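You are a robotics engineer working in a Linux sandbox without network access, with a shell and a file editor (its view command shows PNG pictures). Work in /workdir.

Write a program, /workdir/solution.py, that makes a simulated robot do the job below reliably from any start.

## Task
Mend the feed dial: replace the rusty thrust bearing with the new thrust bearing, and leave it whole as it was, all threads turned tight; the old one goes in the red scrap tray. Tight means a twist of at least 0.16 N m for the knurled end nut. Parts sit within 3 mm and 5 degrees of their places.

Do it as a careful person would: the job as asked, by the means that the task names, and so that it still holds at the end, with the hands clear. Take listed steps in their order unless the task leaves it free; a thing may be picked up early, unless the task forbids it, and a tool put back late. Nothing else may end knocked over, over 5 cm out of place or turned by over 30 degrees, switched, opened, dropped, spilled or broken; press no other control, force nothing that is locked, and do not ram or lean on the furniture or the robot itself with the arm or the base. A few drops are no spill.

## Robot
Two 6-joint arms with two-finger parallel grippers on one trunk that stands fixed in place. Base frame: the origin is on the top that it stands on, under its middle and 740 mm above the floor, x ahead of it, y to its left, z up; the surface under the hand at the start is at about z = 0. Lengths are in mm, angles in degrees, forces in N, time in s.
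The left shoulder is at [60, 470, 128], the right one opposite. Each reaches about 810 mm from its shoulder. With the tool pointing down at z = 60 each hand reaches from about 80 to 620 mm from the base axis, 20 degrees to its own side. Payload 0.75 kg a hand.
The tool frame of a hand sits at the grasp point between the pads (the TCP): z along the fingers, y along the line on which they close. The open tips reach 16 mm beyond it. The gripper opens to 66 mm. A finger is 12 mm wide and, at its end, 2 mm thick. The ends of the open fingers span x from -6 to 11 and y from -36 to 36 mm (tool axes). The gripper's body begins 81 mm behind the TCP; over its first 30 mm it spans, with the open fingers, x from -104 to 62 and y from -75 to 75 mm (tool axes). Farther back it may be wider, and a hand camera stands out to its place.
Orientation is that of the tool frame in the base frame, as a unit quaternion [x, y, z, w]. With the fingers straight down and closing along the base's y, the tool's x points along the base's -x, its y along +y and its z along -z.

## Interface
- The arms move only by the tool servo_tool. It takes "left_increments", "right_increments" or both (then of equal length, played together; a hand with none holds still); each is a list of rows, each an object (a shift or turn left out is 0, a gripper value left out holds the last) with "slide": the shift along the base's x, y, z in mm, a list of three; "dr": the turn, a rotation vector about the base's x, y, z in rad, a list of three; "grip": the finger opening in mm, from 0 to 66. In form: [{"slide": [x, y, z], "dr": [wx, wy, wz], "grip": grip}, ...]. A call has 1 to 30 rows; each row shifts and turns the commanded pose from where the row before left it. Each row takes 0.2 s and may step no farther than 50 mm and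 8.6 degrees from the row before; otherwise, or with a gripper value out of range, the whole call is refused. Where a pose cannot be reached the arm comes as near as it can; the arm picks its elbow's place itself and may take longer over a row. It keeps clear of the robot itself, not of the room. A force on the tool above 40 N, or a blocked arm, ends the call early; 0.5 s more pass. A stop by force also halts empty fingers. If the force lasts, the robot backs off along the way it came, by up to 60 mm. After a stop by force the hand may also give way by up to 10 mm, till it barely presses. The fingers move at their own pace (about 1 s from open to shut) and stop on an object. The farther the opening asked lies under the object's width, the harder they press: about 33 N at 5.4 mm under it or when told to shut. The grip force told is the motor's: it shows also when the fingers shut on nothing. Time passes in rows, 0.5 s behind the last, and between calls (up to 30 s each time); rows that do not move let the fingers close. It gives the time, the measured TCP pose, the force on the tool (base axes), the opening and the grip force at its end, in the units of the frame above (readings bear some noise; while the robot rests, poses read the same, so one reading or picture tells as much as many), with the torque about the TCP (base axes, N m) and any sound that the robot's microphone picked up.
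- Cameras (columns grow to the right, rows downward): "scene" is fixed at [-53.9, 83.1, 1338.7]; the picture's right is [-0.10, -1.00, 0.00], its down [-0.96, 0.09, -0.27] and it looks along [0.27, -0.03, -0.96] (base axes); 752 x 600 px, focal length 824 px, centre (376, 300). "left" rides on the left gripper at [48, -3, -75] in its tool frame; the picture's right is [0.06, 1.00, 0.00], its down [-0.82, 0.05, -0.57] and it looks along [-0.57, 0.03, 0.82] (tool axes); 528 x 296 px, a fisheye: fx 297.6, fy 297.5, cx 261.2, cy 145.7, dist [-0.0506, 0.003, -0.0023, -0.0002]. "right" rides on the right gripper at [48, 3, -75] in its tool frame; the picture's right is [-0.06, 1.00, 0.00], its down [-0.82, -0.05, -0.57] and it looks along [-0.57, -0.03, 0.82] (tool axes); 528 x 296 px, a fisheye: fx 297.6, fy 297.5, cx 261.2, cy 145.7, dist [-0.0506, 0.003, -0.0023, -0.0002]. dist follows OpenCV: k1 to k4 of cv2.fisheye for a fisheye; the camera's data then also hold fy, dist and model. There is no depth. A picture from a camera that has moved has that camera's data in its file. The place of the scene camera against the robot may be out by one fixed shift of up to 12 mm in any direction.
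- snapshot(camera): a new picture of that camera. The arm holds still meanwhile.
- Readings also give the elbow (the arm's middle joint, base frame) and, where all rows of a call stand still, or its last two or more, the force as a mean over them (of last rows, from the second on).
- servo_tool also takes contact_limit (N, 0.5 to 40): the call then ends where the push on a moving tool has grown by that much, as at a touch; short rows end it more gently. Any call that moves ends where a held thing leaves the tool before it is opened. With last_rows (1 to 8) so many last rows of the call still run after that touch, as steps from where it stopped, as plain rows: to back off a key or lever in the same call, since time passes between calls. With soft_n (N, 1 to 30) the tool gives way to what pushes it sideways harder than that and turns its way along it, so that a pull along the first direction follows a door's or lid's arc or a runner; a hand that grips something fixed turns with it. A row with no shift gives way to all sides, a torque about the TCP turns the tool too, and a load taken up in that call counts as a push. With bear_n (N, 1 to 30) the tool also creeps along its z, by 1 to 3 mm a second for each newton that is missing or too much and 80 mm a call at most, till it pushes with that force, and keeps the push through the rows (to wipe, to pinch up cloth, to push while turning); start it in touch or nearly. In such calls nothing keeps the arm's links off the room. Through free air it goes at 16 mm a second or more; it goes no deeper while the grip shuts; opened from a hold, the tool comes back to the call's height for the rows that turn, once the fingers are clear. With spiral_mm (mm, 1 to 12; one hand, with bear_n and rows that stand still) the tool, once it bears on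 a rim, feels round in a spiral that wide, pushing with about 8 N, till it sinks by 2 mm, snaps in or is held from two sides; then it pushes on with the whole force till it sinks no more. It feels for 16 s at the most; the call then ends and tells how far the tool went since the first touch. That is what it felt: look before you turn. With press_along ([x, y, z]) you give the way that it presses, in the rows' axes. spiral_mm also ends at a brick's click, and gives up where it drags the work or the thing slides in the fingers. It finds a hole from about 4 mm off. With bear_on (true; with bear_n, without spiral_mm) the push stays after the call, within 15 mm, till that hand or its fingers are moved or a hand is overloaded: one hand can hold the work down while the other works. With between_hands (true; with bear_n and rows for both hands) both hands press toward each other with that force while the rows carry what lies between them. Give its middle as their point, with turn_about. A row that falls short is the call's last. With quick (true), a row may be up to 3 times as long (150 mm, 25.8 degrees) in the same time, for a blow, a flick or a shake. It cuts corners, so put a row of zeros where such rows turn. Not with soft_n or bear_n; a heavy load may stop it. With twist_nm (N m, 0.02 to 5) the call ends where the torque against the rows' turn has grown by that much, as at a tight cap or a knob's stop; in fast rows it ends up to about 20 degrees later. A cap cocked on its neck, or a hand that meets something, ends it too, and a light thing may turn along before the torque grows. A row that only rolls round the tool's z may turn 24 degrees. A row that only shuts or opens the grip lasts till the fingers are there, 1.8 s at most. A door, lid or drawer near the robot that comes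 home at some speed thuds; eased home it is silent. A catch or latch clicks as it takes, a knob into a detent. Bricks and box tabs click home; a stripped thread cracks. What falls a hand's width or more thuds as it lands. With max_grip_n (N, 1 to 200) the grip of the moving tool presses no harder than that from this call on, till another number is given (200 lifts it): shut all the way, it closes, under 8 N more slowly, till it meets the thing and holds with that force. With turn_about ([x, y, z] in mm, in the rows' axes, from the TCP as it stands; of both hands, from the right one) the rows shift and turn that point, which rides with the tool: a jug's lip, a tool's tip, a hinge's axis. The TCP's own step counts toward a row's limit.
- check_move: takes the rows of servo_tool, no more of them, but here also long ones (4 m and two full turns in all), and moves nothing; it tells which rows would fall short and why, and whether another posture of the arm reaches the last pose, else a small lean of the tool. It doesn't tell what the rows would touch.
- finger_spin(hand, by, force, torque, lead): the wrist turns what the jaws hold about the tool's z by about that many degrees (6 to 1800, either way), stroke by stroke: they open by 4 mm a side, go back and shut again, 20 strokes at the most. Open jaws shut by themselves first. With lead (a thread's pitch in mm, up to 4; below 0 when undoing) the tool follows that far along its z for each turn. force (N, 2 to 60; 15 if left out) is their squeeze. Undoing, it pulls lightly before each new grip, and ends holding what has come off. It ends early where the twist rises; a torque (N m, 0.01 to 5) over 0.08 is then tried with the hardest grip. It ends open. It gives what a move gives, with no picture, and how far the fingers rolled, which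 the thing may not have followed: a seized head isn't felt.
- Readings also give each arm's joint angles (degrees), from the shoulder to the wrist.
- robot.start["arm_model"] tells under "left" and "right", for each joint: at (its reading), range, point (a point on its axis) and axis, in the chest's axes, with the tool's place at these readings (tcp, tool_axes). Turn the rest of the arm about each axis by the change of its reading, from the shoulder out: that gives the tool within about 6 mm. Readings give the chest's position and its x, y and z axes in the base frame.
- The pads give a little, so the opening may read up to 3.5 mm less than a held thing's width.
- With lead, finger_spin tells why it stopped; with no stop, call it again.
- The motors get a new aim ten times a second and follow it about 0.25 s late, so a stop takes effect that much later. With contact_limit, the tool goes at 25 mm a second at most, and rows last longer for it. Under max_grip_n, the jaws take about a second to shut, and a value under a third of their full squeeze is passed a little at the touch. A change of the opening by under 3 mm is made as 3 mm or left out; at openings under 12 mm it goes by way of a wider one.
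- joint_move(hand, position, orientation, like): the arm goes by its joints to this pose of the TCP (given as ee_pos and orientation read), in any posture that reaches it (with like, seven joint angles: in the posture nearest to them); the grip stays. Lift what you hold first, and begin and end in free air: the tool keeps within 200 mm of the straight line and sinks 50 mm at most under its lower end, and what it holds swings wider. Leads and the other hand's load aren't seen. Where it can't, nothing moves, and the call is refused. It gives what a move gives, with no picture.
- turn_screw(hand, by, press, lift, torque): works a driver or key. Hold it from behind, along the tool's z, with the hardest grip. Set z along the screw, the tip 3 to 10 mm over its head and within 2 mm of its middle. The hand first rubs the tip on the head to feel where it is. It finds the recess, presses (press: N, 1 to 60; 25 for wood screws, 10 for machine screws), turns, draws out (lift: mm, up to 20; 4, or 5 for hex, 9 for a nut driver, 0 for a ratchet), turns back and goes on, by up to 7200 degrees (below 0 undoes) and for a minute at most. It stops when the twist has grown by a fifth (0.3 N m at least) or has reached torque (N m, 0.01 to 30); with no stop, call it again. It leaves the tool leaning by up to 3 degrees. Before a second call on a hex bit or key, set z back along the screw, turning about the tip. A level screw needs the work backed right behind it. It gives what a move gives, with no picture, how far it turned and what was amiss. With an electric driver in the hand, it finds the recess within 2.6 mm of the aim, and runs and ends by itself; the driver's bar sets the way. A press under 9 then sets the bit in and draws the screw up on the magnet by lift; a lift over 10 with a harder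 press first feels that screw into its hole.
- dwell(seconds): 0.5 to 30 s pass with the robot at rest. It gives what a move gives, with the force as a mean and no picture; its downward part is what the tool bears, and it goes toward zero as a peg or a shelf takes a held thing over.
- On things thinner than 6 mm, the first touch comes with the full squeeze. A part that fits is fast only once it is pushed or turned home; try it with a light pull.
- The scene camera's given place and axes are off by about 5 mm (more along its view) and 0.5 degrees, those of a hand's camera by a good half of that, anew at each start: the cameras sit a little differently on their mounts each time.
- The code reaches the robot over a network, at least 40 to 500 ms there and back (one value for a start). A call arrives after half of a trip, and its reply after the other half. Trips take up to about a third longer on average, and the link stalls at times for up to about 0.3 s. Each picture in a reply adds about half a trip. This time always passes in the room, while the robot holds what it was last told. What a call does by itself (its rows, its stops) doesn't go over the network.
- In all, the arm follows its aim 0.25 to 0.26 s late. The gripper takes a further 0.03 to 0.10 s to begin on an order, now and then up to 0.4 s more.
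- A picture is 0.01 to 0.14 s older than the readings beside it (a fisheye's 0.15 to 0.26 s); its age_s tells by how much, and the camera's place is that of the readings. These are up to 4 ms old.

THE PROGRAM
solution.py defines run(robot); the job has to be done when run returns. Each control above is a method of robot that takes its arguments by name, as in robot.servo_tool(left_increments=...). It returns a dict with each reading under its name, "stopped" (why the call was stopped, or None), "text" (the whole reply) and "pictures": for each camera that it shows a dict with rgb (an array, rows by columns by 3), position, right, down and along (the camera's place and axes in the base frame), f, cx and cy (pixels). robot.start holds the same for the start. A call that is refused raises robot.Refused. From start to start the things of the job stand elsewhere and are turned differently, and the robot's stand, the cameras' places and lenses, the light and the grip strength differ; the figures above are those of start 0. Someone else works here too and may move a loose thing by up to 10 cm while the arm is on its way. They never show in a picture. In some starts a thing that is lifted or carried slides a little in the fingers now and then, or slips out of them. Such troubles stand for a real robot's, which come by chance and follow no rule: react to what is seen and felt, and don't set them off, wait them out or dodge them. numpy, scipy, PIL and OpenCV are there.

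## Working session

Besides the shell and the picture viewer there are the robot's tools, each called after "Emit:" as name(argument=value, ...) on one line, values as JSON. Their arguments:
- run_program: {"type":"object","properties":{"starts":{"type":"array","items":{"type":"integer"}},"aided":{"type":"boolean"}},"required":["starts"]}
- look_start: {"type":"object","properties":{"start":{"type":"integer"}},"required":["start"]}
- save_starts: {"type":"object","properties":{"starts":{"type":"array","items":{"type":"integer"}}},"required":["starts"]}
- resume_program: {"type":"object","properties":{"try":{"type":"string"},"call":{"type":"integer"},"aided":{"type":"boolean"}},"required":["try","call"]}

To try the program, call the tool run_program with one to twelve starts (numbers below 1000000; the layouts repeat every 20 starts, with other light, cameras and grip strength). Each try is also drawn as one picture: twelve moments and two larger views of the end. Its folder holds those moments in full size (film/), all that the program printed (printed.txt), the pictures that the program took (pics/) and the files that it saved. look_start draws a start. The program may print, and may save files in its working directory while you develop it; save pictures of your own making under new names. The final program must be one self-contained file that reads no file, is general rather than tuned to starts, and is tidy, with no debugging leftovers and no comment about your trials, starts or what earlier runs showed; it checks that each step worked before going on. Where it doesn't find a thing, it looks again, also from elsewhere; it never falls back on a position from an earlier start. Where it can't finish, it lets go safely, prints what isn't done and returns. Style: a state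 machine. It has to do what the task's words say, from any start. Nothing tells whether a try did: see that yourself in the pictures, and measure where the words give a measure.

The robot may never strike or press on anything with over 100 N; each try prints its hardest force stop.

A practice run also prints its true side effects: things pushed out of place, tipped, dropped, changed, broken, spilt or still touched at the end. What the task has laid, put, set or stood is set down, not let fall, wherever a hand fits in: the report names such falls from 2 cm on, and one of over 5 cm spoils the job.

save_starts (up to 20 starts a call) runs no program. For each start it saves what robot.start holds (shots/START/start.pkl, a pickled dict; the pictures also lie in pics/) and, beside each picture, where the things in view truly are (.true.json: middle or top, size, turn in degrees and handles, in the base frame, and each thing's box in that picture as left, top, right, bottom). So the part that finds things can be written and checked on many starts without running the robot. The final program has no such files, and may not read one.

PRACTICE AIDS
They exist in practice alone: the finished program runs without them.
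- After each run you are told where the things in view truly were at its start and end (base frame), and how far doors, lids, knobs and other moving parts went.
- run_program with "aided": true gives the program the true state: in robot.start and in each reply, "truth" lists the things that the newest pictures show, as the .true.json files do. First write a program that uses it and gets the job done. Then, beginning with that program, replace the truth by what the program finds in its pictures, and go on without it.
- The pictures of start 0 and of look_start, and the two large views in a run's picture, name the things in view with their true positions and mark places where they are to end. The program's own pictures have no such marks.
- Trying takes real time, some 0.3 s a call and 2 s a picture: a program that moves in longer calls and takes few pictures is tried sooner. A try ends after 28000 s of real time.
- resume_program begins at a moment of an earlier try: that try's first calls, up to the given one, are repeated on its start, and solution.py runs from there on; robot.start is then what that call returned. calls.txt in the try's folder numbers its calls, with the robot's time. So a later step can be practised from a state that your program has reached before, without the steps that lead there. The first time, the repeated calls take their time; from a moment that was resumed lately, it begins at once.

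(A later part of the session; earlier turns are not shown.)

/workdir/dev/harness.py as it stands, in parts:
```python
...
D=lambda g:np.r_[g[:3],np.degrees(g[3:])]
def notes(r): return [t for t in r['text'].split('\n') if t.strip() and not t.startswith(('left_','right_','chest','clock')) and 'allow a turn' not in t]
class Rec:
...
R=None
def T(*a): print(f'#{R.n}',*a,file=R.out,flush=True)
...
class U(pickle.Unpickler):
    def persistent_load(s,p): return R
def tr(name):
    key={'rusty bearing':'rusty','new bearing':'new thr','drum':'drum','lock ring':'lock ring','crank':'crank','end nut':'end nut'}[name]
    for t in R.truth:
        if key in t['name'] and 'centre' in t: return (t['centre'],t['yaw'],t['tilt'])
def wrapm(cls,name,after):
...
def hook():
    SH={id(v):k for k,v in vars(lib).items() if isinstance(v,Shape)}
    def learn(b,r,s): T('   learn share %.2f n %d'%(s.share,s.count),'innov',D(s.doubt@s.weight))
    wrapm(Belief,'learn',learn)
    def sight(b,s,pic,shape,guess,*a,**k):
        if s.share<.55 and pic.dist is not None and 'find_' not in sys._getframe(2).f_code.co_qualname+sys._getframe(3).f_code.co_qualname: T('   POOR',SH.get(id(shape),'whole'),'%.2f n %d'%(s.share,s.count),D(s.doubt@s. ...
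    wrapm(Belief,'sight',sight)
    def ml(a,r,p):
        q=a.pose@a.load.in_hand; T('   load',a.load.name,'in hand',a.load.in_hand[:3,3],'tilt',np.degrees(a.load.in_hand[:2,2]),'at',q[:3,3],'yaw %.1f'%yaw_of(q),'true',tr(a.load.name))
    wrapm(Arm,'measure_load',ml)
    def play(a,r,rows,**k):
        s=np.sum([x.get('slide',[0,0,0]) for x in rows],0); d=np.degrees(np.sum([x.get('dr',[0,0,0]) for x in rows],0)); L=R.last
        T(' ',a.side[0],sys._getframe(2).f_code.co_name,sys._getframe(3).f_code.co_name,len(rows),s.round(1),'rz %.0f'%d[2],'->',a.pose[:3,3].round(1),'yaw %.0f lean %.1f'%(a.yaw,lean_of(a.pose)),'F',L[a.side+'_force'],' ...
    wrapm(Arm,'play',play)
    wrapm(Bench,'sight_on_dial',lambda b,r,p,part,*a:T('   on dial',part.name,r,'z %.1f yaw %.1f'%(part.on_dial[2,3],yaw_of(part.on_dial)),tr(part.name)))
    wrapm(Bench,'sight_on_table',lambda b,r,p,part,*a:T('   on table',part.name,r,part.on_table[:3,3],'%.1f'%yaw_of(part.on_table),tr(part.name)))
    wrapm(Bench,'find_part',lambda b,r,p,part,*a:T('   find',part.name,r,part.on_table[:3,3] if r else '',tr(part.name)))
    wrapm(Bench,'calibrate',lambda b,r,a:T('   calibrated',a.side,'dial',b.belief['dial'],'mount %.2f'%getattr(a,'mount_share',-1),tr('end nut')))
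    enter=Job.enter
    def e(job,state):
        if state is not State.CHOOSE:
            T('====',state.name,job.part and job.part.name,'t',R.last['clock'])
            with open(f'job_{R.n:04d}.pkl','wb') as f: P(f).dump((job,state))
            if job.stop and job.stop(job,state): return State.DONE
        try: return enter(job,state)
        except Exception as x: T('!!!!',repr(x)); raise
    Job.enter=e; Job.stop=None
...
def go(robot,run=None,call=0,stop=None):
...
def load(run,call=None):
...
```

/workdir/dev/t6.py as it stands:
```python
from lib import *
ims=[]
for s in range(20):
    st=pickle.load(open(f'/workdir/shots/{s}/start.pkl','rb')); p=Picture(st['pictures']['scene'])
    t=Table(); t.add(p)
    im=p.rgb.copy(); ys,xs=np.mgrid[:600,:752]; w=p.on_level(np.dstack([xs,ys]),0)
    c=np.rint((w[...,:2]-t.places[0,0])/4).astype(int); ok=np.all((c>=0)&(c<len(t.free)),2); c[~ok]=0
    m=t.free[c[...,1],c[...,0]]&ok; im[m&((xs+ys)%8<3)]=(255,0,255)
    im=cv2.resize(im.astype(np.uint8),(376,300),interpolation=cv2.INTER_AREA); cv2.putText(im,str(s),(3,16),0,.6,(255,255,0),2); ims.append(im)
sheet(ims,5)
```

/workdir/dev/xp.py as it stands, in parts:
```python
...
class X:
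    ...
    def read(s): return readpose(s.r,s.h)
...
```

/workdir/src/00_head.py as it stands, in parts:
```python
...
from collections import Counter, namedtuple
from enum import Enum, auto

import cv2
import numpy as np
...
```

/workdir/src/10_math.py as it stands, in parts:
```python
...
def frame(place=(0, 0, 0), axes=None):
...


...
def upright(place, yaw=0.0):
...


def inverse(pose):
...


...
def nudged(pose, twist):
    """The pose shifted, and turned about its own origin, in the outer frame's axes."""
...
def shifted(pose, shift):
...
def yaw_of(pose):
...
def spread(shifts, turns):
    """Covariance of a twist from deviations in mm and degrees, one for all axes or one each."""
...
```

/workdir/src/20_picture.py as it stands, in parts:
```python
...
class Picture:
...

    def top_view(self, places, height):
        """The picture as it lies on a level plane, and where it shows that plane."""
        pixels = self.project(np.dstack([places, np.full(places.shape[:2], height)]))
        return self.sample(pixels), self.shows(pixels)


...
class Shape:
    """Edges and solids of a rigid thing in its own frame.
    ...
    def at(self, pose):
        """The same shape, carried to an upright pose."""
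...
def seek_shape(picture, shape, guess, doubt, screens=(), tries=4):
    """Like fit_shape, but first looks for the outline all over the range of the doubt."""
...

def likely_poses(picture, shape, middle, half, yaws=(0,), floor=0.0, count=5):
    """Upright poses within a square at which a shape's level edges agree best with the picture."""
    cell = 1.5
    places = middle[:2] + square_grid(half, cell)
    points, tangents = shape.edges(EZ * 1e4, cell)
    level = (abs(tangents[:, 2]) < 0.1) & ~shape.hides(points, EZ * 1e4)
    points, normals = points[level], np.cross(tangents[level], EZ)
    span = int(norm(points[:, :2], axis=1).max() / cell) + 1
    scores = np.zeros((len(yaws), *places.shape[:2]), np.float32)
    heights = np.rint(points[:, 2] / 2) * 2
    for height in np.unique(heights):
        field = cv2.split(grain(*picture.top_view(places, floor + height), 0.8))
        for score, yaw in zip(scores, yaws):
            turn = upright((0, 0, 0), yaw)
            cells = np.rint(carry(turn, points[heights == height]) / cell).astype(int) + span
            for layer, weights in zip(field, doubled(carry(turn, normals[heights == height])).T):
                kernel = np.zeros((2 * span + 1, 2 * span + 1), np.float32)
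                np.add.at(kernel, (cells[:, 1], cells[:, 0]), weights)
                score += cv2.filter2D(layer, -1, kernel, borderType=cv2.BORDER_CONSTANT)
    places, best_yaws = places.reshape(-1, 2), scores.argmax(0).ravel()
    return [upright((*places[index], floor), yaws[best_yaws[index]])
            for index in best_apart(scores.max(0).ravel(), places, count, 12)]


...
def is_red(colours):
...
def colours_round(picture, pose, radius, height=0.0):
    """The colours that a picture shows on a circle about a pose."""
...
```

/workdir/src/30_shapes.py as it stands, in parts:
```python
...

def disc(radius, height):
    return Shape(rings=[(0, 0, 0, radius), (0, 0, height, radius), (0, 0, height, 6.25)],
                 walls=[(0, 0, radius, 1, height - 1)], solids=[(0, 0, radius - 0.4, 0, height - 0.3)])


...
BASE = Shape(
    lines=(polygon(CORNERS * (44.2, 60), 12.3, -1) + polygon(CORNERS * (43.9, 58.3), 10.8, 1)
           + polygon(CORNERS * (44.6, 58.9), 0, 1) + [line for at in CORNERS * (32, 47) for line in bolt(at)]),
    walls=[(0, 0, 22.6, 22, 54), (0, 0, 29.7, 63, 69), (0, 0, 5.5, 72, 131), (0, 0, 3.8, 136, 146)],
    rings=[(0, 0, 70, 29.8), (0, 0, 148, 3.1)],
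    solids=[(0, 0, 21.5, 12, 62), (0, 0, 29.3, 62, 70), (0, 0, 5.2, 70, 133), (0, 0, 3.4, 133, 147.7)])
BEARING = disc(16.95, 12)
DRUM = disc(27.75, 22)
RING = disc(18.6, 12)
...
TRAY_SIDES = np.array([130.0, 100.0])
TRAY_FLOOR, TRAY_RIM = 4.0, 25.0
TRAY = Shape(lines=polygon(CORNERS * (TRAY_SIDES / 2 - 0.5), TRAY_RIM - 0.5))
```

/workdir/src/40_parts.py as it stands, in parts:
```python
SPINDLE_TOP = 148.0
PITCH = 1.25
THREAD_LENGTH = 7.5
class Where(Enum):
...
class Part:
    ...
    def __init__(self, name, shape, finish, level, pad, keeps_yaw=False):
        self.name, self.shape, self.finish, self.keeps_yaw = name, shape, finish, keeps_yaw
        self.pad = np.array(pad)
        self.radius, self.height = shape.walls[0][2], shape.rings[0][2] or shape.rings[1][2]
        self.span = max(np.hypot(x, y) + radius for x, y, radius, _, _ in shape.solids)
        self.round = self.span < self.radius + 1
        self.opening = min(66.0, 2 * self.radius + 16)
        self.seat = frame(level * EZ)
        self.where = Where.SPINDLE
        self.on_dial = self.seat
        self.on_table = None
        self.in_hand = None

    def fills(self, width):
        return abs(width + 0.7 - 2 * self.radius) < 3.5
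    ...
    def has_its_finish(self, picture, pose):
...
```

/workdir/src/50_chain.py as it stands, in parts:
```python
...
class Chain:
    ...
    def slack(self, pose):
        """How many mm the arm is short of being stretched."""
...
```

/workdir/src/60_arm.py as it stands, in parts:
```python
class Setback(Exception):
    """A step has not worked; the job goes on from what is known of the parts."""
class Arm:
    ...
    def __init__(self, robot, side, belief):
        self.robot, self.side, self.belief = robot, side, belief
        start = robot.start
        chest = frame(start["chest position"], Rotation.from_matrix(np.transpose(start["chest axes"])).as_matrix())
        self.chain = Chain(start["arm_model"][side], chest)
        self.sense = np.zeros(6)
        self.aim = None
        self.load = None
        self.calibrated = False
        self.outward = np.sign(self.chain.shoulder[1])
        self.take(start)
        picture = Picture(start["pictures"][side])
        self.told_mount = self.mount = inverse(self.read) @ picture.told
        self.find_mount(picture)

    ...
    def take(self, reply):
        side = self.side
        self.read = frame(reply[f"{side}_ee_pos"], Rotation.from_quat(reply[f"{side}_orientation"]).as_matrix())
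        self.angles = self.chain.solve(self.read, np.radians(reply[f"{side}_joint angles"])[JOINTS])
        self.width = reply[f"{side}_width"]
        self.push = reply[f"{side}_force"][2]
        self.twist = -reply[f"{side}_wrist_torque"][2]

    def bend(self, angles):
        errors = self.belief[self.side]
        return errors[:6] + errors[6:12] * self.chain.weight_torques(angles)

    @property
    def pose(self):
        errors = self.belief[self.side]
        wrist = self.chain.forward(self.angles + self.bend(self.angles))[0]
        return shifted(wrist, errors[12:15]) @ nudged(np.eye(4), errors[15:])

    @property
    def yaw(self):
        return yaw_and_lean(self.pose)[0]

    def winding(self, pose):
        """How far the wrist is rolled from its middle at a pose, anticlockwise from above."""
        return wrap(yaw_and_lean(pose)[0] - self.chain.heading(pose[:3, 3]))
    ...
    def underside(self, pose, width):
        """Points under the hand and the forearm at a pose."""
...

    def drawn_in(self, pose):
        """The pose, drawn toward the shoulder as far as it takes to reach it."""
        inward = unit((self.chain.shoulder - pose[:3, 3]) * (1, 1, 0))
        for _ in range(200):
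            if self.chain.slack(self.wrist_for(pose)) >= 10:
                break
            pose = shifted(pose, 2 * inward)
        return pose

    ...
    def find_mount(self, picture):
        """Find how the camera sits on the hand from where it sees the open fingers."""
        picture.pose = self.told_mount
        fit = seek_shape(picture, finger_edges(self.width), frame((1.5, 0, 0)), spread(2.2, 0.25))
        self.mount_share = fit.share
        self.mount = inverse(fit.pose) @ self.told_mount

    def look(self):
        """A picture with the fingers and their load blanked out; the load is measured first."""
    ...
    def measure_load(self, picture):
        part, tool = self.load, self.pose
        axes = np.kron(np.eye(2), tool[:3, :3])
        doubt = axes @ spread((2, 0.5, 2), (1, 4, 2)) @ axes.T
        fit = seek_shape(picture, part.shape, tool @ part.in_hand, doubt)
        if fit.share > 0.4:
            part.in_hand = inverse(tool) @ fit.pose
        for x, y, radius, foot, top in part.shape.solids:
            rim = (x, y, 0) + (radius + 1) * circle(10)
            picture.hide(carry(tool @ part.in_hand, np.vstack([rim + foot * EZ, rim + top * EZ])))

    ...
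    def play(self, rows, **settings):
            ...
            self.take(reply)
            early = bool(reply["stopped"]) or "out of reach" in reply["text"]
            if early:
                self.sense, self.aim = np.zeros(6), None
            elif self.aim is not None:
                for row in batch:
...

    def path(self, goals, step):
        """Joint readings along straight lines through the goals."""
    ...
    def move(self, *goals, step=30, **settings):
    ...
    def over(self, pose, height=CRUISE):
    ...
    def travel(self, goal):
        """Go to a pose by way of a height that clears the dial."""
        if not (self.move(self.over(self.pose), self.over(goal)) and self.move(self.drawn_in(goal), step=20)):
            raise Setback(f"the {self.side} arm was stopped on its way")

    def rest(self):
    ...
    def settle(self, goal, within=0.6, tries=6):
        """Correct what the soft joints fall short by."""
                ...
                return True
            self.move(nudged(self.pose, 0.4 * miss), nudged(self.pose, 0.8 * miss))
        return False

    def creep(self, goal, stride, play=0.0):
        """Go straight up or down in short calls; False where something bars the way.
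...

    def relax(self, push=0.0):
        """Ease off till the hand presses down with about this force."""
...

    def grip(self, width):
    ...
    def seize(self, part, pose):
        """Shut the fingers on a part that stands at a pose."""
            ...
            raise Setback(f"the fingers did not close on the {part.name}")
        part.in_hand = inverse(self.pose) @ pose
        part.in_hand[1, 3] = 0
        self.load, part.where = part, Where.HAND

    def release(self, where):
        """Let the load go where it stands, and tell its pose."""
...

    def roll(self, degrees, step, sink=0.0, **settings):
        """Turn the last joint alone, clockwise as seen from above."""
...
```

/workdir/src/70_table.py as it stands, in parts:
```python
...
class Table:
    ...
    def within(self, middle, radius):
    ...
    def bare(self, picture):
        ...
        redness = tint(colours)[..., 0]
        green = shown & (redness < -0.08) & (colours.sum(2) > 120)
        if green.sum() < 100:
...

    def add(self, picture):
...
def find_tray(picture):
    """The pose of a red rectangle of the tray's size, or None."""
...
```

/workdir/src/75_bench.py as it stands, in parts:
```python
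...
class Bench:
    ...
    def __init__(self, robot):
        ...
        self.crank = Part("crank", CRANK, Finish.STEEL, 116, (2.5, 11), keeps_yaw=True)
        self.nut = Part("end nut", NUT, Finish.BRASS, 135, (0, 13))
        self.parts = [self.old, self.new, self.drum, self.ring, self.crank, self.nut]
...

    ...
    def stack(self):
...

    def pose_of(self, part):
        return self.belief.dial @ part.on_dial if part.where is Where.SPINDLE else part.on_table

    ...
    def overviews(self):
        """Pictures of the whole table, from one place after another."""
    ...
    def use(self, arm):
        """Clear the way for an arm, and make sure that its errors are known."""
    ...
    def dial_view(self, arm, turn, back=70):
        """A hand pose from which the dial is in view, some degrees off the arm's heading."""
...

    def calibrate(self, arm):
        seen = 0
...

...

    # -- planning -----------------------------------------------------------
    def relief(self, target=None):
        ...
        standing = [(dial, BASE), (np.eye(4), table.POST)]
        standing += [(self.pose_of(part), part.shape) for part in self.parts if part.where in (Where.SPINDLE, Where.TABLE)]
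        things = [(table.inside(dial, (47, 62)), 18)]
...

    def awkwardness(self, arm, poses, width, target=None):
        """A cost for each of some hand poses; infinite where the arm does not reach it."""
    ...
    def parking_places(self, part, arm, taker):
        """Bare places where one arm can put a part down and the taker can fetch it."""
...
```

```bash
cd /workdir; cp -r src dev/src_v1; python - <<'EOF'
def sub(f,a,b):
    s=open(f).read(); assert s.count(a)==1,(f,a,s.count(a)); open(f,'w').write(s.replace(a,b))
f='src/30_shapes.py'
sub(f,'''def disc(radius, height):
    return Shape(rings=[(0, 0, 0, radius), (0, 0, height, radius), (0, 0, height, 6.25)],''','''def disc(radius, height, bore=6.25):
    return Shape(rings=[(0, 0, 0, radius), (0, 0, height, radius), (0, 0, height, bore)],''')
sub(f,'BEARING = disc(16.95, 12)\nDRUM = disc(27.75, 22)','BEARING = disc(17.1, 12, 6.45)\nDRUM = disc(27.85, 22)')
sub('src/70_table.py','redness < -0.08','redness < -0.06')
f='src/40_parts.py'
sub(f,'''SPINDLE_TOP = 148.0
''','''FLANGE, SHOULDER, SPINDLE_TOP = 70.0, 133.0, 148.0
''')
sub(f,'''        self.in_hand = None

''','''        self.in_hand = self.gripped = None

    @property
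    def seated(self):
        miss = gap(self.on_dial, self.seat)
        return abs(miss[2]) < 2.5 and (self.round or abs(np.degrees(miss[5])) < 3)

''')
f='src/60_arm.py'
sub(f,'''        self.twist = -reply[f"{side}_wrist_torque"][2]
''','''        self.stop = reply.get("stopped") or ""
''')
sub(f,'''    def drawn_in(self, pose):''','''    def drawn_in(self, pose, spare=18):''')
sub(f,'''>= 10:
                break''','''>= spare:
                break''')
sub(f,'''        self.mount_share = fit.share
''','')
sub(f,'''        part, tool = self.load, self.pose
        axes = np.kron(np.eye(2), tool[:3, :3])
        doubt = axes @ spread((2, 0.5, 2), (1, 4, 2)) @ axes.T
        fit = seek_shape(picture, part.shape, tool @ part.in_hand, doubt)
        if fit.share > 0.4:
            part.in_hand = inverse(tool) @ fit.pose
''','''        """The load is taken to sit much as it was gripped, unless it has clearly slid."""
        part, tool = self.load, self.pose
        axes = np.kron(np.eye(2), tool[:3, :3])
        firm, slid = (seek_shape(picture, part.shape, tool @ part.gripped, axes @ doubt @ axes.T)
                      for doubt in (spread((0.8, 0.4, 0.4), (0.2, 0.25, 2)), spread((3, 0.5, 3), (1, 6, 3))))
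        if slid.share > max(firm.share + 0.14, 0.4):
            part.in_hand = part.gripped = inverse(tool) @ slid.pose
        elif firm.share > 0.4:
            part.in_hand = inverse(tool) @ firm.pose
''')
sub(f,'''            early = bool(reply["stopped"]) or "out of reach" in reply["text"]
            if early:
                self.sense, self.aim = np.zeros(6), None
''','''            if self.stop:
                self.sense, self.aim = np.zeros(6), self.read[:3, 2]
            elif "out of reach" in reply["text"]:
                self.aim = None
''')
sub(f,'''            if early:
                return False''','''            if self.stop:
                return False''')
sub(f,'''self.move(self.drawn_in(goal), step=20)):''','''self.move(self.drawn_in(goal, 8), step=20)):''')
sub(f,'''            self.move(nudged(self.pose, 0.4 * miss), nudged(self.pose, 0.8 * miss))
        return False
''','''            if not self.move(nudged(self.pose, 0.4 * miss), nudged(self.pose, 0.8 * miss)) or abs(self.push) > 20:
                break
        return False
''')
sub(f,'''    def relax(self, push=0.0):''','''    def rise(self, height, stride=20):
        """Go straight up to a height; False where the hand is held back."""
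        way = height - self.pose[2, 3]
        return way < 0 or self.creep(self.drawn_in(shifted(self.pose, way * EZ), 8), stride, play=0.5)

    def feel_for_hole(self):
        """Circle on a rim till the load drops over it, and follow it down."""
        self.play([{}] * 3, bear_n=5, spiral_mm=3)
        self.sense = np.zeros(6)

    def relax(self, push=0.0):''')
sub(f,'''        part.in_hand = inverse(self.pose) @ pose
        part.in_hand[1, 3] = 0
        self.load, part.where = part, Where.HAND
''','''        part.in_hand = part.gripped = inverse(self.pose) @ pose
        part.in_hand[1, 3] = 0
        self.load, part.where = part, Where.HAND

    @property
    def foot(self):
        """The height of the load's underside."""
        return (self.pose @ self.load.in_hand)[2, 3]
''')
s=open(f).read(); i=s.index('    def roll(self')
open(f,'w').write(s[:i]+'''    def fix_aim(self):
        """Set the command to the reading, so that its z axis is known. The hand sags by it."""
        if self.aim is None:
            self.take(self.robot.joint_move(hand=self.side, position=self.read[:3, 3].tolist(),
                                            orientation=Rotation.from_matrix(self.read[:3, :3]).as_quat().tolist()))
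            self.sense, self.aim = np.zeros(6), self.read[:3, 2]

    def roll(self, degrees, step, **settings):
        """Turn the last joint alone, clockwise as seen from above."""
        axis = self.read[:3, 2] if self.aim is None else self.aim
        count = max(1, int(np.ceil(abs(degrees) / step)))
        self.sense = np.zeros(6)
        return self.play([{"dr": (axis * np.radians(degrees / count)).tolist()}] * count, **settings)
''')
sub(f,'''        self.aim = None
        self.load = None''','''        self.aim = None  # the z axis of the commanded pose, while it is known
        self.load = None''')
sub(f,'''        self.sense = np.zeros(6)
        self.aim = None  #''','''        self.sense = np.zeros(6)  # which way each joint has last turned
        self.aim = None  #''')

f='src/75_bench.py'
s=open(f).read(); i=s.index('    def calibrate('); j=s.index('    # -- planning')
s=s[:i]+'''    def dial_views(self, arm):
        """Pictures of the dial, from one place after another."""
        for turn, back in ((10, 85), (-55, 75), (80, 65), (-20, 110), (45, 110), (10, 50)):
            arm.travel(self.dial_view(arm, turn, back))
            yield arm.look()

    def calibrate(self, arm):
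        seen = 0
        for picture in self.dial_views(arm):
            seen += self.sight_dial(picture, whole=True, sweep=180)
            if seen == 3:
                arm.calibrated = True
                return
        raise Setback(f"the {arm.side} camera does not make out the dial")

    def dial_shape(self):
        return sum((part.shape.at(part.on_dial) for part in self.stack if part.round), BASE)

    def screens(self, parts):
        return [(part.shape, self.pose_of(part)) for part in parts]

    def sight_dial(self, picture, whole=False, sweep=20):
        """Learn from the dial in a hand's picture, and measure the crank if it is on."""
        shape = self.dial_shape() if whole else BASE
        screens = self.screens(part for part in self.stack if not (whole and part.round))
        sight = self.belief.sight(picture, shape, self.belief.dial, spread(0.02, 0.01), screens, on_dial=True)
        if sight.share < self.GOOD or sight.count < 40:
            return False
        self.belief.learn(sight)
        self.table.add(picture)
        if self.crank in self.stack:
            self.sight_on_dial(picture, self.crank, sweep=sweep)
        return True

    def sight_part(self, picture, part, guess, shifts, sweep, screens=(), on_dial=False):
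        """The best sight of a part near a guess, over a sweep of yaws; None if there is no good one."""
        doubt = spread(shifts, (0.25, 0.25, 0.01 if part.round else 5))
        sight = max((self.belief.sight(picture, part.shape, guess @ upright((0, 0, 0), turn), doubt, screens, on_dial)
                     for turn in ((0,) if part.round else range(-sweep, sweep + 1, 10))),
                    key=lambda sight: sight.share * min(sight.count, 60))
        return sight if sight.share > self.GOOD and sight.count > 20 else None

    def sight_on_dial(self, picture, part, rise=0.0, sweep=20):
        """Measure the yaw of a part on the spindle, and its height if that may be off by `rise`."""
        dial = self.belief.dial
        screens = [(BASE, dial)] + self.screens(other for other in self.stack if other is not part)
        sight = self.sight_part(picture, part, dial @ part.on_dial, (0.4, 0.4, rise + 0.2), sweep, screens, True)
        if sight:
            self.belief.learn(sight)
            seen = inverse(dial) @ sight.pose
            part.on_dial = upright((seen if rise else part.on_dial)[2, 3] * EZ, yaw_of(seen))
            if part.seated and part is not self.nut:
                part.on_dial[2, 3] = part.seat[2, 3]
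        return sight is not None

    def sight_on_table(self, picture, part, off):
        sight = self.sight_part(picture, part, part.on_table, (off, off, 0.2), 10)
        if sight:
            self.belief.learn(sight)
            part.on_table = upright((*sight.pose[:2, 3], part.on_table[2, 3]), yaw_of(sight.pose))
        return sight is not None

    def sight_tray(self, picture):
        sight = self.belief.sight(picture, TRAY, self.tray, spread((8, 8, 0.2), (0.2, 0.2, 4)))
        seen = sight.share > 0.6 and sight.count > 40
        self.tray = upright((*sight.pose[:2, 3], 0), yaw_of(sight.pose)) if seen else None
        return seen

    # -- finding ------------------------------------------------------------
    def find_dial(self, picture):
        shape, doubt = self.dial_shape(), spread((4, 4, 0.01), (0.01, 0.01, 8))
        guesses = likely_poses(picture, shape, Table.MIDDLE, 330, range(-90, 90, 12))
        best = max((self.belief.sight(picture, shape, guess, doubt) for guess in guesses), key=lambda s: s.share)
        if best.share < 0.62:
            return False
        self.belief["dial"][:] = (*best.pose[:2, 3], np.radians(yaw_of(best.pose)))
        self.belief.learn(self.belief.sight(picture, shape, self.belief.dial, spread(0.02, 0.01), on_dial=True))
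        self.table.add(picture)
        return True

    def find_on_spindle(self, arm, part):
        """Look whether a lost part that belongs on top of the stack is there."""
        top = max((below.seat[2, 3] + below.height for below in self.stack), default=FLANGE)
        if abs(part.seat[2, 3] - top) > 1:
            return
        for picture in islice(self.dial_views(self.use(arm)), 3):
            self.sight_dial(picture)
            for level in (top, top + THREAD_LENGTH if part is self.nut else SHOULDER):
                part.on_dial = upright(level * EZ, yaw_of(part.seat))
                if self.sight_on_dial(picture, part, 2.0, sweep=180):
                    part.where = Where.SPINDLE
                    return

    def in_tray(self, pose):
        return self.tray is not None and np.all(abs((inverse(self.tray) @ pose)[:2, 3]) < TRAY_SIDES / 2 - 12)

    def find_on_table(self, picture, part):
        """Look all over the table and the tray for a lost part."""
        table = self.table
        taken = [self.belief.dial] + [other.on_table for other in self.parts if other.where in (Where.TABLE, Where.TRAY)]
        bare, shown = table.bare(picture)
        sights = []
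        for guess in likely_poses(picture, part.shape, table.MIDDLE, 380, (0,) if part.round else range(0, 360, 10), 12):
            around = shown & table.within(guess[:3, 3], part.span + 30) & ~table.within(guess[:3, 3], part.span + 8)
            if self.in_tray(guess):
                guess = shifted(guess, TRAY_FLOOR * EZ)
            elif (bare & around).sum() < 0.4 * max(around.sum(), 10):
                continue
            if min(norm(guess[:2, 3] - pose[:2, 3]) for pose in taken) > 20:
                sight = self.sight_part(picture, part, guess, (3, 3, 0.2), 0)
                if sight and part.has_its_finish(picture, sight.pose):
                    sights.append(sight)
        if sights:
            pose = max(sights, key=lambda sight: sight.share).pose
            part.on_table = upright((*pose[:2, 3], TRAY_FLOOR * self.in_tray(pose)), yaw_of(pose))
            part.where = Where.TRAY if part is self.old and self.in_tray(pose) else Where.TABLE

'''+s[j:]
s=s.replace('''    def pose_of(self, part):''','''    @property
    def lost(self):
        return [part for part in self.parts if part.where is Where.LOST]

    def pose_of(self, part):''').replace('Finish.BRASS, 135, (0, 13))','Finish.BRASS, 135, (0.8, 13))')
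open(f,'w').write(s)
sub('src/00_head.py','from enum import Enum, auto\n','from enum import Enum, auto\nfrom itertools import islice\n')
sub('src/20_picture.py','''def likely_poses(picture, shape, middle, half, yaws=(0,), floor=0.0, count=5):
    """Upright poses within a square at which a shape's level edges agree best with the picture."""''','''def likely_poses(picture, shape, middle, half, yaws, count=5):
    """Poses on a square of the table at which a shape's level edges agree best with the picture."""''')
sub('src/20_picture.py','places, floor + height)','places, height)')
sub('src/20_picture.py','(*places[index], floor)','(*places[index], 0)')
EOF
cat > src/80_job.py <<'EOF'


# ---------------------------------------------------------------------------
# The job, as a state machine
# ---------------------------------------------------------------------------
class State(Enum):
    SURVEY = auto()
    CHOOSE = auto()
    SEARCH = auto()
    UNSCREW = auto()
    PULL_OFF = auto()
    PICK_UP = auto()
    PARK = auto()
    SCRAP = auto()
    PUT_ON = auto()
    TIGHTEN = auto()
    INSPECT = auto()
    RECOVER = auto()
    GIVE_UP = auto()
    DONE = auto()


class Job:
    """Each state is the method of its name, which returns the next state or raises a Setback."""

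    STROKE = 300.0
    TWIST = 0.22

    def __init__(self, robot):
        self.bench = Bench(robot)
        self.worker = self.arm = self.part = None
        self.tight = False
        self.visits = Counter()

    def run(self, state=State.SURVEY):
        while state is not State.DONE:
            try:
                state = self.enter(state)
            except (Setback, self.bench.robot.Refused) as trouble:
                print(f"{state.name}: {trouble}")
                state = {State.GIVE_UP: State.DONE, State.RECOVER: State.CHOOSE}.get(state, State.RECOVER)

    def enter(self, state):
        self.visits[state, self.part] += 1
        if self.visits[state, self.part] > (50 if state is State.CHOOSE else 10):
            return State.GIVE_UP
        return getattr(self, state.name.lower())()

    # -- deciding -----------------------------------------------------------
    def survey(self):
        """Find the dial, and choose the arm that works on it."""
        bench = self.bench
        if not any(bench.find_dial(picture) for picture in bench.overviews()):
            raise Setback("the dial is not to be seen")
        top = bench.belief.dial @ bench.nut.seat @ bench.nut.grasp(0)
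        self.worker = self.arm = bench.use(max(bench.arms, key=lambda arm: arm.chain.slack(top)))
        bench.crank.seat = bench.crank.on_dial.copy()
        return State.SEARCH

    def search(self):
        """Look for whatever is missing, from one place after another."""
        bench = self.bench
        for part in bench.lost:
            bench.find_on_spindle(self.worker, part)
        if not bench.lost and bench.tray is not None:
            return State.CHOOSE
        for picture in bench.overviews():
            bench.table.add(picture)
            bench.tray = next((tray for tray in (find_tray(picture), bench.tray) if tray is not None), None)
            for part in bench.lost:
                bench.find_on_table(picture, part)
            if not bench.lost and bench.tray is not None:
                return State.CHOOSE
        raise Setback("not found: " + ", ".join([part.name for part in bench.lost] + ["tray"] * (bench.tray is None)))

    def choose(self):
        """The next step follows from where the parts are."""
        bench = self.bench
        if self.worker is None:
            return State.SURVEY
        if self.arm.load:
            self.part = self.arm.load
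            if self.part is not self.due() or self.arm is not self.taker(self.part) or bench.tray is None:
                return State.PARK
            return State.SCRAP if self.part is bench.old else State.PUT_ON
        if bench.tray is None or bench.lost:
            return State.SEARCH
        self.part = top = bench.stack[-1] if bench.stack else None
        if bench.old in bench.stack:
            return State.UNSCREW if top is bench.nut else State.PULL_OFF
        if top not in (None, bench.nut) and not top.seated and self.visits[State.PULL_OFF, top] < 4:
            return State.PULL_OFF
        if self.due():
            self.part = self.due()
            return State.PICK_UP
        return State.INSPECT if self.tight else State.TIGHTEN

    def due(self):
        """The part that is next to go to its final place, once the spindle is bare."""
        bench = self.bench
        if bench.old.where is not Where.TRAY:
            return None if bench.old in bench.stack else bench.old
        return next((part for part in bench.parts[1:] if part not in bench.stack), None)

    def taker(self, part):
        """The arm that can bring a part to its final place."""
        bench = self.bench
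        if part is not bench.old or bench.tray is None:
            return self.worker
        pose = bench.tray @ part.grasp(0)
        return max(bench.arms, key=lambda arm: min(arm.chain.slack(pose), 15 + (arm is self.worker)))

    def cheapest(self, options, costs):
        if not np.isfinite(costs).any():
            raise Setback(f"no way to handle the {self.part.name} is within reach")
        return options[int(np.argmin(costs))]

    def placing(self, places, yaws):
        """The pose for the load, among some places and yaws, that is the easiest to bring it to."""
        arm, part = self.arm, self.part
        poses = [upright(place, yaw) for place in places for yaw in yaws]
        hands = [pose @ inverse(part.in_hand) for pose in poses]
        costs = self.bench.awkwardness(arm, hands, part.opening, poses[0])
        return self.cheapest(poses, costs + np.arange(len(poses)) // len(yaws))

    def missing(self, where):
        self.part.where = Where.LOST
        return Setback(f"the {self.part.name} is not seen {where}")

    # -- on the spindle -----------------------------------------------------
    def approach(self):
        """Bring the worker's open fingers round the top part of the stack."""
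        bench, part = self.bench, self.part
        arm = self.arm = bench.use(self.worker)
        pose, grasps = bench.pose_of(part), part.grasps()
        grasp = self.cheapest(grasps, bench.awkwardness(arm, [pose @ each for each in grasps], part.opening, pose))
        arm.grip(part.opening)
        arm.travel(bench.dial_view(arm, arm.winding(pose @ grasp)))
        picture = arm.look()
        if not bench.sight_dial(picture):
            bench.calibrate(arm)
        elif not bench.sight_on_dial(picture, part, 1.5 * (part is bench.nut)):
            raise self.missing("on the spindle")
        goal = bench.pose_of(part) @ grasp
        above = shifted(goal, EZ * max(25, SPINDLE_TOP + 22 - goal[2, 3]))
        arm.travel(above)
        if part is bench.nut:
            arm.grip(2 * part.radius + 10)
            arm.fix_aim()
        arm.settle(above, 1.2)
        if not arm.creep(goal, 15):
            raise Setback(f"the fingers do not get round the {part.name}")
        if part is not bench.nut:
            arm.settle(goal)

    def take_nut(self, winding):
        """Let go of the nut, wind the wrist back, measure the nut's height and grip it anew."""
        bench, arm, nut = self.bench, self.arm, self.bench.nut
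        arm.grip(2 * nut.radius + 9)
        if norm(arm.pose[:2, 3] - bench.belief.dial[:2, 3]) > 8:
            raise Setback("the hand has slipped off the nut")
        arm.move(shifted(arm.pose, 4 * EZ))
        arm.roll(arm.winding(arm.pose) - winding, 24)
        bench.sight_on_dial(arm.look(), nut, 0.8)
        nut.on_dial = frame(nut.on_dial[:3, 3])
        arm.settle(bench.pose_of(nut) @ nut.grasp(arm.yaw - yaw_of(bench.belief.dial)), 0.9)
        arm.grip(0)
        if not nut.fills(arm.width):
            raise self.missing("between the fingers")

    def turn_nut(self, degrees, step, twist):
        """Turn the nut, pushing it lightly the way it goes; False where it resists."""
        arm, nut = self.arm, self.bench.nut
        before, yaw = arm.pose, arm.winding(arm.pose)
        whole = arm.roll(degrees, step, twist_nm=twist, bear_n=3, press_along=[0, 0, -int(np.sign(degrees))])
        rise = nut.on_dial[2, 3] - nut.seat[2, 3] + PITCH * (arm.winding(arm.pose) - yaw) / 360
        nut.on_dial = shifted(nut.seat, EZ * np.clip(rise, 0, THREAD_LENGTH))
        return whole and nut.fills(arm.width) and norm(arm.pose[:2, 3] - before[:2, 3]) < 4

    def unscrew(self):
        """Turn the nut back under a light pull till it rises with the hand."""
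        self.approach()
        bench, arm, nut = self.bench, self.arm, self.bench.nut
        jammed = self.tight = False
        for _ in range(16):
            self.take_nut(-self.STROKE / 2 + 25 * jammed)
            in_hand, height = inverse(arm.pose) @ bench.pose_of(nut), arm.pose[2, 3]
            if jammed:
                self.turn_nut(25, 8, self.TWIST)
            for share in (0.1, 0.45, 0.45):
                turned = self.turn_nut(-share * self.STROKE, 14, 1.0 if nut.seated else self.TWIST)
                if arm.pose[2, 3] > height + 5 and nut.fills(arm.width):
                    arm.seize(nut, arm.pose @ in_hand)
                    return self.lift_off()
                jammed = not turned and not nut.seated
                if not turned:
                    break
        raise Setback("the nut does not come off")

    def tighten(self):
        """Run the nut down; it is tight once it has twice withstood the twist, the second time slowly."""
        self.approach()
        arm, nut = self.arm, self.bench.nut
        stops = 0
        for _ in range(16):
            self.take_nut(self.STROKE / 2)
            if stops and not nut.seated:
                print("The nut binds above its seat.")
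                self.withdraw()
                return State.UNSCREW
            self.turn_nut(*((60, 3) if stops else (self.STROKE, 10)), self.TWIST)
            stops = stops + 1 if "torque" in arm.stop else 0
            if stops == 2:
                self.tight = True
                self.withdraw()
                return State.CHOOSE
        raise Setback("the nut does not get tight")

    def withdraw(self):
        """Open the fingers a little and draw them up clear of the stack."""
        arm, part = self.arm, self.part
        if part.fills(arm.width):
            arm.grip(arm.width + 10)
        if not arm.rise(max(SPINDLE_TOP, part.on_dial[2, 3] + part.height) + 23):
            raise Setback("the hand is caught on the dial")

    def lift_off(self):
        """Draw the load up the spindle till it is clear of it; if it sticks, put it back."""
        arm, part, start = self.arm, self.part, self.arm.pose
        if not arm.rise(start[2, 3] + SPINDLE_TOP + 8 - arm.foot, 12):
            arm.creep(start, 8, play=0.5)
            arm.release(Where.SPINDLE)
            raise Setback(f"the {part.name} sticks on the spindle")
        return State.CHOOSE

    def pull_off(self):
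        self.approach()
        self.arm.seize(self.part, self.bench.pose_of(self.part))
        return self.lift_off()

    def put_on(self):
        bench, arm, part = self.bench, self.arm, self.part
        seat = bench.belief.dial @ part.seat
        yaw = yaw_of(self.placing([seat[:3, 3]], [yaw_of(seat)] if part.keeps_yaw else range(0, 360, 15)))

        def hand_at(foot):
            return upright(bench.belief.dial[:3, 3] + foot * EZ, yaw) @ inverse(part.in_hand)

        seen = 0
        for side in (45, -45):
            hand = hand_at(SPINDLE_TOP)
            arm.travel(arm.over(shifted(hand, side * hand[:3, 1])))
            seen += bench.sight_dial(arm.look())
        if not seen:
            bench.calibrate(arm)
        arm.travel(hand_at(SPINDLE_TOP + 14))
        arm.settle(hand_at(SPINDLE_TOP + 10), 1.0)
        arm.look()
        arm.settle(hand_at(SPINDLE_TOP + 4), 0.4)
        level = seat[2, 3] + THREAD_LENGTH * (part is bench.nut)
        for foot, stride, play in ((SHOULDER + 4, 4, 0), (SHOULDER - 6, 4, 0.3), (0, 10, 0.6)):
            foot = max(foot, level - 0.5)
            if arm.foot > foot + 1 and not arm.creep(hand_at(foot), stride, play) and arm.foot > level + 3:
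                arm.feel_for_hole()
        if arm.foot > level + 3:
            raise Setback(f"the {part.name} does not go down the spindle")
        part.on_dial = upright(level * EZ, yaw_of(inverse(bench.belief.dial) @ arm.release(Where.SPINDLE)))
        self.withdraw()
        if not bench.sight_on_dial(arm.look(), part, 2.0):
            raise self.missing("on its seat")
        return State.CHOOSE

    # -- on the table -------------------------------------------------------
    def pick_up(self):
        bench, part = self.bench, self.part
        taker = self.taker(part)
        options, costs = [], []
        for arm in bench.arms:
            grasps = part.grasps((0, 10, -10, 20, -20))
            cost = bench.awkwardness(arm, [part.on_table @ grasp for grasp in grasps], part.opening, part.on_table)
            if part.keeps_yaw and arm is taker:
                seat = bench.belief.dial @ part.seat
                cost += bench.awkwardness(arm, [seat @ grasp for grasp in grasps], part.opening, seat)
            options += [(arm, grasp) for grasp in grasps]
            costs += list(cost + 15 * (arm is not taker))
        arm, grasp = self.cheapest(options, costs)
        self.arm = bench.use(arm)
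        arm.grip(part.opening)
        arm.travel(shifted(part.on_table @ grasp, 50 * EZ))
        for height, off in ((22, 6), (0, 2), (0, 1)):
            if not bench.sight_on_table(arm.look(), part, off):
                raise self.missing("where it was")
            goal = shifted(part.on_table @ grasp, height * EZ)
            if not arm.creep(goal, 15):
                raise Setback(f"the fingers do not get round the {part.name}")
            arm.settle(goal, 1.0)
        arm.seize(part, part.on_table)
        bench.table.free |= bench.table.within(part.on_table[:3, 3], part.span + 8)
        arm.move(arm.drawn_in(shifted(arm.pose, 30 * EZ), 8), step=10)
        return State.CHOOSE

    def set_down(self, pose, where):
        """Lower the load to a pose and let it go; the picture that shows it standing there."""
        bench, arm, part = self.bench, self.arm, self.part
        above = shifted(pose @ inverse(part.in_hand), 25 * EZ)
        arm.move(above, step=10)
        arm.settle(above, 2)
        arm.creep(pose @ inverse(part.in_hand), 8, play=2)
        if arm.foot > pose[2, 3] + 5:
            bench.table.free &= ~bench.table.within(pose[:3, 3], 40)
            raise Setback(f"something is in the way under the {part.name}")
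        left = arm.release(where)
        part.on_table = upright((*left[:2, 3], pose[2, 3]), yaw_of(left))
        arm.move(arm.drawn_in(shifted(arm.pose, 45 * EZ), 8), step=10)
        picture = arm.look()
        if not bench.sight_on_table(picture, part, 3):
            raise self.missing("where it was put")
        return picture

    def park(self):
        bench, arm, part = self.bench, self.arm, self.part
        places = [(*place, 0) for place in bench.parking_places(part, arm, self.taker(part))]
        if not places:
            raise Setback(f"there is no room for the {part.name}")
        pose = self.placing(places, range(0, 360, 20))
        arm.travel(shifted(pose @ inverse(part.in_hand), 60 * EZ))
        arm.look()
        self.set_down(pose, Where.TABLE)
        return State.CHOOSE

    def scrap(self):
        bench, arm, part = self.bench, self.arm, self.part
        pose = self.placing([(*bench.tray[:2, 3], TRAY_FLOOR)], range(0, 360, 15))
        arm.travel(shifted(pose @ inverse(part.in_hand), 60 * EZ))
        if not bench.sight_tray(arm.look()):
            raise Setback("the tray is not where it was")
        picture = self.set_down(upright((*bench.tray[:2, 3], TRAY_FLOOR), yaw_of(pose)), Where.TRAY)
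        ground = colours_round(picture, part.on_table, part.radius + 9)
        if is_red(ground).sum() <= len(ground) / 2:
            bench.tray = None
            raise self.missing("in the tray")
        return State.CHOOSE

    # -- ending -------------------------------------------------------------
    def inspect(self):
        """See that the stack stands whole with the nut on its seat, and draw the hands back."""
        bench = self.bench
        if not any(bench.sight_dial(picture, whole=True) and bench.sight_on_dial(picture, bench.nut, 1.5)
                   for picture in bench.dial_views(bench.use(self.worker))):
            raise self.missing("on the spindle")
        if not bench.nut.seated:
            self.tight = False
            return State.CHOOSE
        for arm in bench.arms:
            arm.rest()
        print("The feed dial has its new bearing, the nut is tight, and the old bearing is in the tray.")
        return State.DONE

    def recover(self):
        """Open empty fingers and rise clear of everything before the next try."""
        for arm in self.bench.arms:
            if arm.pose[2, 3] < SPINDLE_TOP + 35:
                if not arm.load:
                    arm.grip(arm.width + 10)
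                arm.rise(SPINDLE_TOP + 40)
        return State.CHOOSE

    def give_up(self):
        """Say what is left to do, put down what is held, and draw the hands back."""
        bench = self.bench
        undone = [f"the {part.name} is not on the spindle" for part in bench.parts[1:] if part not in bench.stack]
        undone += ["the rusty bearing is not in the tray"] * (bench.old.where is not Where.TRAY)
        print("Not done: " + "; ".join(undone + ["the nut is not known to be tight"] * (not self.tight)))
        self.recover()
        if self.arm and self.arm.load:
            self.part = self.arm.load
            self.park()
        for arm in bench.arms:
            arm.rest()
        return State.DONE


def run(robot):
    Job(robot).run()
EOF
python - <<'EOF'
def sub(f,a,b):
    s=open(f).read(); assert s.count(a)>=1,(f,a,s.count(a)); open(f,'w').write(s.replace(a,b))
f='/workdir/dev/harness.py'
sub(f,"(a.twist,a.width)","(-L[a.side+'_wrist_torque'][2],a.width)")
sub(f,"lambda b,r,p,part,*a:T('   on dial'","lambda b,r,p,part,*a,**k:T('   on dial'")
sub(f,"wrapm(Bench,'find_part',lambda b,r,p,part,*a:T('   find',part.name,r,part.on_table[:3,3] if r else '',tr(part.name)))","wrapm(Bench,'find_on_table',lambda b,r,p,part,*a:T('   find',part.name,part.where.name,part.on_table[:3,3] if part.where is not Where.LOST else '',tr(part.name)))\n    wrapm(Bench,'sight_tray',lambda b,r,p:T('   tray',r,b.tray[:2,3] if r else '',[t.get('top') for t in R.truth if 'tray' in t['name']]))\n    wrapm(Bench,'sight_part',lambda b,r,p,part,*a,**k:r is None and 'find_' not in sys._getframe(2).f_code.co_name and T('   POOR',part.name))")
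sub(f,"and 'find_' not in sys._getframe(2).f_code.co_qualname+sys._getframe(3).f_code.co_qualname:","and 'find_' not in sys._getframe(2).f_code.co_qualname+sys._getframe(3).f_code.co_qualname and 'sight_part' not in sys._getframe(2).f_code.co_qualname:")
sub(f,"and 'allow a turn' not in t]","and 'allow a turn' not in t and 'stops so far' not in t]")
sub(f,"'mount %.2f'%getattr(a,'mount_share',-1),","")
sub(f,"def tr(name):","def near(a):\n    L=R.last; return ''\ndef tr(name):")
EOF
cat > dev/build.py <<'EOF'
import glob,sys
parts=[open(f).read().strip('\n') for f in sorted(glob.glob('/workdir/src/*.py'))]
open(sys.argv[1] if len(sys.argv)>1 else '/workdir/solution.py','w').write('\n\n\n'.join(parts)+'\n')
EOF
cat > dev/stub.sh <<'EOF'
#!/bin/bash
# stub.sh [RUN CALL]
cat > /workdir/solution.py <<E
import sys; sys.path.insert(0,'/workdir/dev')
import harness
def run(robot):
    harness.go(robot${1:+,'$1',$2}${3:+,$3})
E
EOF
chmod +x dev/stub.sh; dev/stub.sh; python dev/build.py /tmp/s.py; python -m pyflakes /tmp/s.py 2>&1 | head; awk 'length>120' /tmp/s.py | cut -c1-80; cd dev; python t6.py
```

```text
python3.13: No module named pyflakes
        taken = [self.belief.dial] + [other.on_table for other in self.parts if 
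        for guess in likely_poses(picture, part.shape, table.MIDDLE, 380, (0,) i
        standing += [(self.pose_of(part), part.shape) for part in self.parts if 
```

```bash
cd /workdir; python - <<'EOF'
def sub(f,a,b):
    s=open(f).read(); assert s.count(a)==1,(f,a,s.count(a)); open(f,'w').write(s.replace(a,b))
f='src/75_bench.py'
sub(f,'''        table = self.table
        taken = [self.belief.dial] + [other.on_table for other in self.parts if other.where in (Where.TABLE, Where.TRAY)]
''','''        table, yaws = self.table, (0,) if part.round else range(0, 360, 10)
        taken = [self.belief.dial] + [other.on_table for other in self.at(Where.TABLE, Where.TRAY)]
''')
sub(f,"380, (0,) if part.round else range(0, 360, 10), 12):","380, yaws, 12):")
sub(f,"for part in self.parts if part.where in (Where.SPINDLE, Where.TABLE)]","for part in self.at(Where.SPINDLE, Where.TABLE)]")
sub(f,'''    @property
    def stack(self):
        return [part for part in self.parts if part.where is Where.SPINDLE]
''','''    def at(self, *places):
        return [part for part in self.parts if part.where in places]

    @property
    def stack(self):
        return self.at(Where.SPINDLE)
''')
sub(f,"return [part for part in self.parts if part.where is Where.LOST]","return self.at(Where.LOST)")
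f='src/80_job.py'
sub(f,'''        if self.arm.load:
            self.part = self.arm.load
            if self.part is not self.due() or self.arm is not self.taker(self.part) or bench.tray is None:
                return State.PARK
            return State.SCRAP if self.part is bench.old else State.PUT_ON
        if bench.tray is None or bench.lost:
            return State.SEARCH
''','''        if bench.tray is None or bench.lost:
            return State.SEARCH
        if self.arm.load:
            self.part = self.arm.load
            if self.part is not self.due() or self.arm is not self.taker(self.part):
                return State.PARK
            return State.SCRAP if self.part is bench.old else State.PUT_ON
''')
EOF
cat > dev/names.py <<'EOF'
"""poor man's pyflakes: undefined globals, unused defs"""
import ast,sys,builtins,re
src=open(sys.argv[1]).read(); t=ast.parse(src)
defs={n.name for n in ast.walk(t) if isinstance(n,(ast.FunctionDef,ast.ClassDef))}
st={n.id for n in ast.walk(t) if isinstance(n,ast.Name) and isinstance(n.ctx,ast.Store)}|{a.arg for n in ast.walk(t) if isinstance(n,ast.arguments) for a in n.args+n.kwonlyargs+[x for x in (n.vararg,n.kwarg) if x]}
imp={(a.asname or a.name) for n in ast.walk(t) if isinstance(n,(ast.Import,ast.ImportFrom)) for a in n.names}|{n.name for n in ast.walk(t) if isinstance(n,ast.ExceptHandler)}
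ld={n.id for n in ast.walk(t) if isinstance(n,ast.Name) and isinstance(n.ctx,ast.Load)}
at={n.attr for n in ast.walk(t) if isinstance(n,ast.Attribute) and isinstance(n.ctx,ast.Load)}
sa={n.attr for n in ast.walk(t) if isinstance(n,ast.Attribute) and isinstance(n.ctx,ast.Store)}
print('undefined',ld-defs-st-imp-set(dir(builtins)))
print('unused',{d for d in (defs|st|imp|sa)-ld-at if not d.startswith('_')})
own={n.attr for n in ast.walk(t) if isinstance(n,ast.Attribute) and isinstance(n.value,ast.Name) and n.value.id in('self','bench','arm','part','nut','table')}
print('unknown attrs',own-defs-sa-st)
print('long',[i+1 for i,l in enumerate(src.split('\n')) if len(l)>120],len(src.split('\n')),'lines')
EOF
python dev/build.py /tmp/s.py; python dev/names.py /tmp/s.py; cat solution.py
```

```text
undefined set()
unused {'pull_off', 'score', 'give_up', 'EX', 'pick_up', 'on_level', 'unscrew', 'inspect', 'scrap', 'search', 'survey', 'put_on', 'choose', 'tighten'}
unknown attrs {'T'}
long [] 1596 lines
import sys; sys.path.insert(0,'/workdir/dev')
import harness
def run(robot):
    harness.go(robot)
```

Emit:
run_program(starts=[29,35], aided=true)

```text
start 29: the program ran to its end; ended at 1803 s after 1353 calls; force stops 2, the hardest at 40 N; side effects: none; picture: runs/018_start29/film.png
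truly, at the start (base frame, mm): new thrust bearing middle [299.0, -82.0, 6.0], turned 66.0 degrees; graduated drum middle [370.0, -30.0, 93.0], turned -90.0 degrees; black lock ring middle [370.0, -30.0, 110.0], turned -90.0 degrees; ball crank middle [370.0, -36.0, 143.0], turned -90.0 degrees; knurled end nut middle [370.0, -30.0, 144.0], turned -90.0 degrees; red scrap tray top [149.0, 41.0, 4.0], turned -122.0 degrees; red scrap tray middle [149.0, 41.0, 13.0], turned 58.0 degrees; feed dial leaflet middle [582.0, -8.0, 133.0], turned -78.0 degrees; blue twist drill middle [300.0, 391.0, 30.0], turned -90.0 degrees
truly, at the end (base frame, mm): 
PICK_UP: the new bearing is not seen where it was
PICK_UP: the new bearing is not seen where it was
PICK_UP: the new bearing is not seen where it was
PICK_UP: the new bearing is not seen where it was
PICK_UP: the new bearing is not seen where it was
PICK_UP: the fingers do not get round the new bearing
PICK_UP: the new bearing is not seen where it was
PICK_UP: the new bearing is not seen where it was
PUT_ON: the hand is caught on the dial
PULL_OFF: the drum is not seen on the spindle
PULL_OFF: the drum is not seen on the spindle
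PULL_OFF: the lock ring is not seen on the spindle
PUT_ON: the end nut is not seen on its seat
PICK_UP: the end nut is not seen where it was
PICK_UP: the end nut is not seen where it was
PICK_UP: the end nut is not seen where it was
PICK_UP: the end nut is not seen where it was
PICK_UP: the end nut is not seen where it was
PICK_UP: the end nut is not seen where it was
PICK_UP: the end nut is not seen where it was
PICK_UP: the end nut is not seen where it was
PICK_UP: the end nut is not seen where it was
Not done: the end nut is not on the spindle; the nut is not known to be tight
calls 1353 clock 1802.6 cpu 109

start 35: the program ran to its end; ended at 779 s after 583 calls; force stops 0; side effects: none; picture: runs/018_start35/film.png
truly, at the start (base frame, mm): new thrust bearing middle [269.0, 109.0, 6.0], turned 29.0 degrees; graduated drum middle [320.0, 20.0, 93.0], turned -90.0 degrees; black lock ring middle [320.0, 20.0, 110.0], turned -90.0 degrees; ball crank middle [320.0, 14.0, 143.0], turned -90.0 degrees; knurled end nut middle [320.0, 20.0, 144.0], turned -90.0 degrees; red scrap tray top [395.0, 181.0, 4.0], turned 69.0 degrees; red scrap tray middle [395.0, 181.0, 13.0], turned -111.0 degrees; blue twist drill middle [250.0, 441.0, 30.0], turned -90.0 degrees; feed dial leaflet middle [585.0, -28.0, 133.0], turned -89.0 degrees; bronze reducing sleeve middle [388.0, 441.0, 30.0], turned -90.0 degrees; red bar stop middle [259.0, 497.0, 30.0], turned -90.0 degrees; bronze reducing sleeve middle [388.0, 497.0, 30.0], turned -90.0 degrees
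truly, at the end (base frame, mm): graduated drum middle [320.0, 20.0, 93.0], turned -87.0 degrees; black lock ring middle [320.0, 20.0, 110.0], turned -24.0 degrees; ball crank middle [315.0, 17.0, 143.0], turned -144.0 degrees; knurled end nut middle [320.0, 20.0, 144.0], turned -32.0 degrees; rusty thrust bearing middle [393.0, 184.0, 10.0], turned -45.0 degrees; red scrap tray top [395.0, 181.0, 4.0], turned 69.0 degrees; blue twist drill middle [250.0, 441.0, 30.0], turned -90.0 degrees; red bar stop middle [259.0, 497.0, 30.0], turned -90.0 degrees; green countersink middle [259.0, 553.0, 30.0], turned -90.0 degrees; bronze reducing sleeve middle [388.0, 441.0, 30.0], turned -90.0 degrees; bronze reducing sleeve middle [388.0, 497.0, 30.0], turned -90.0 degrees; tooling board middle [305.0, 525.0, 15.0], turned -90.0 degrees; yellow center drill middle [260.0, 609.0, 30.0], turned -90.0 degrees; bronze reducing sleeve middle [388.0, 553.0, 30.0], turned -90.0 degrees; red scrap tray middle [395.0, 181.0, 13.0], turned -111.0 degrees
The feed dial has its new bearing, the nut is tight, and the old bearing is in the tray.
calls 583 clock 779.3 cpu 36
```

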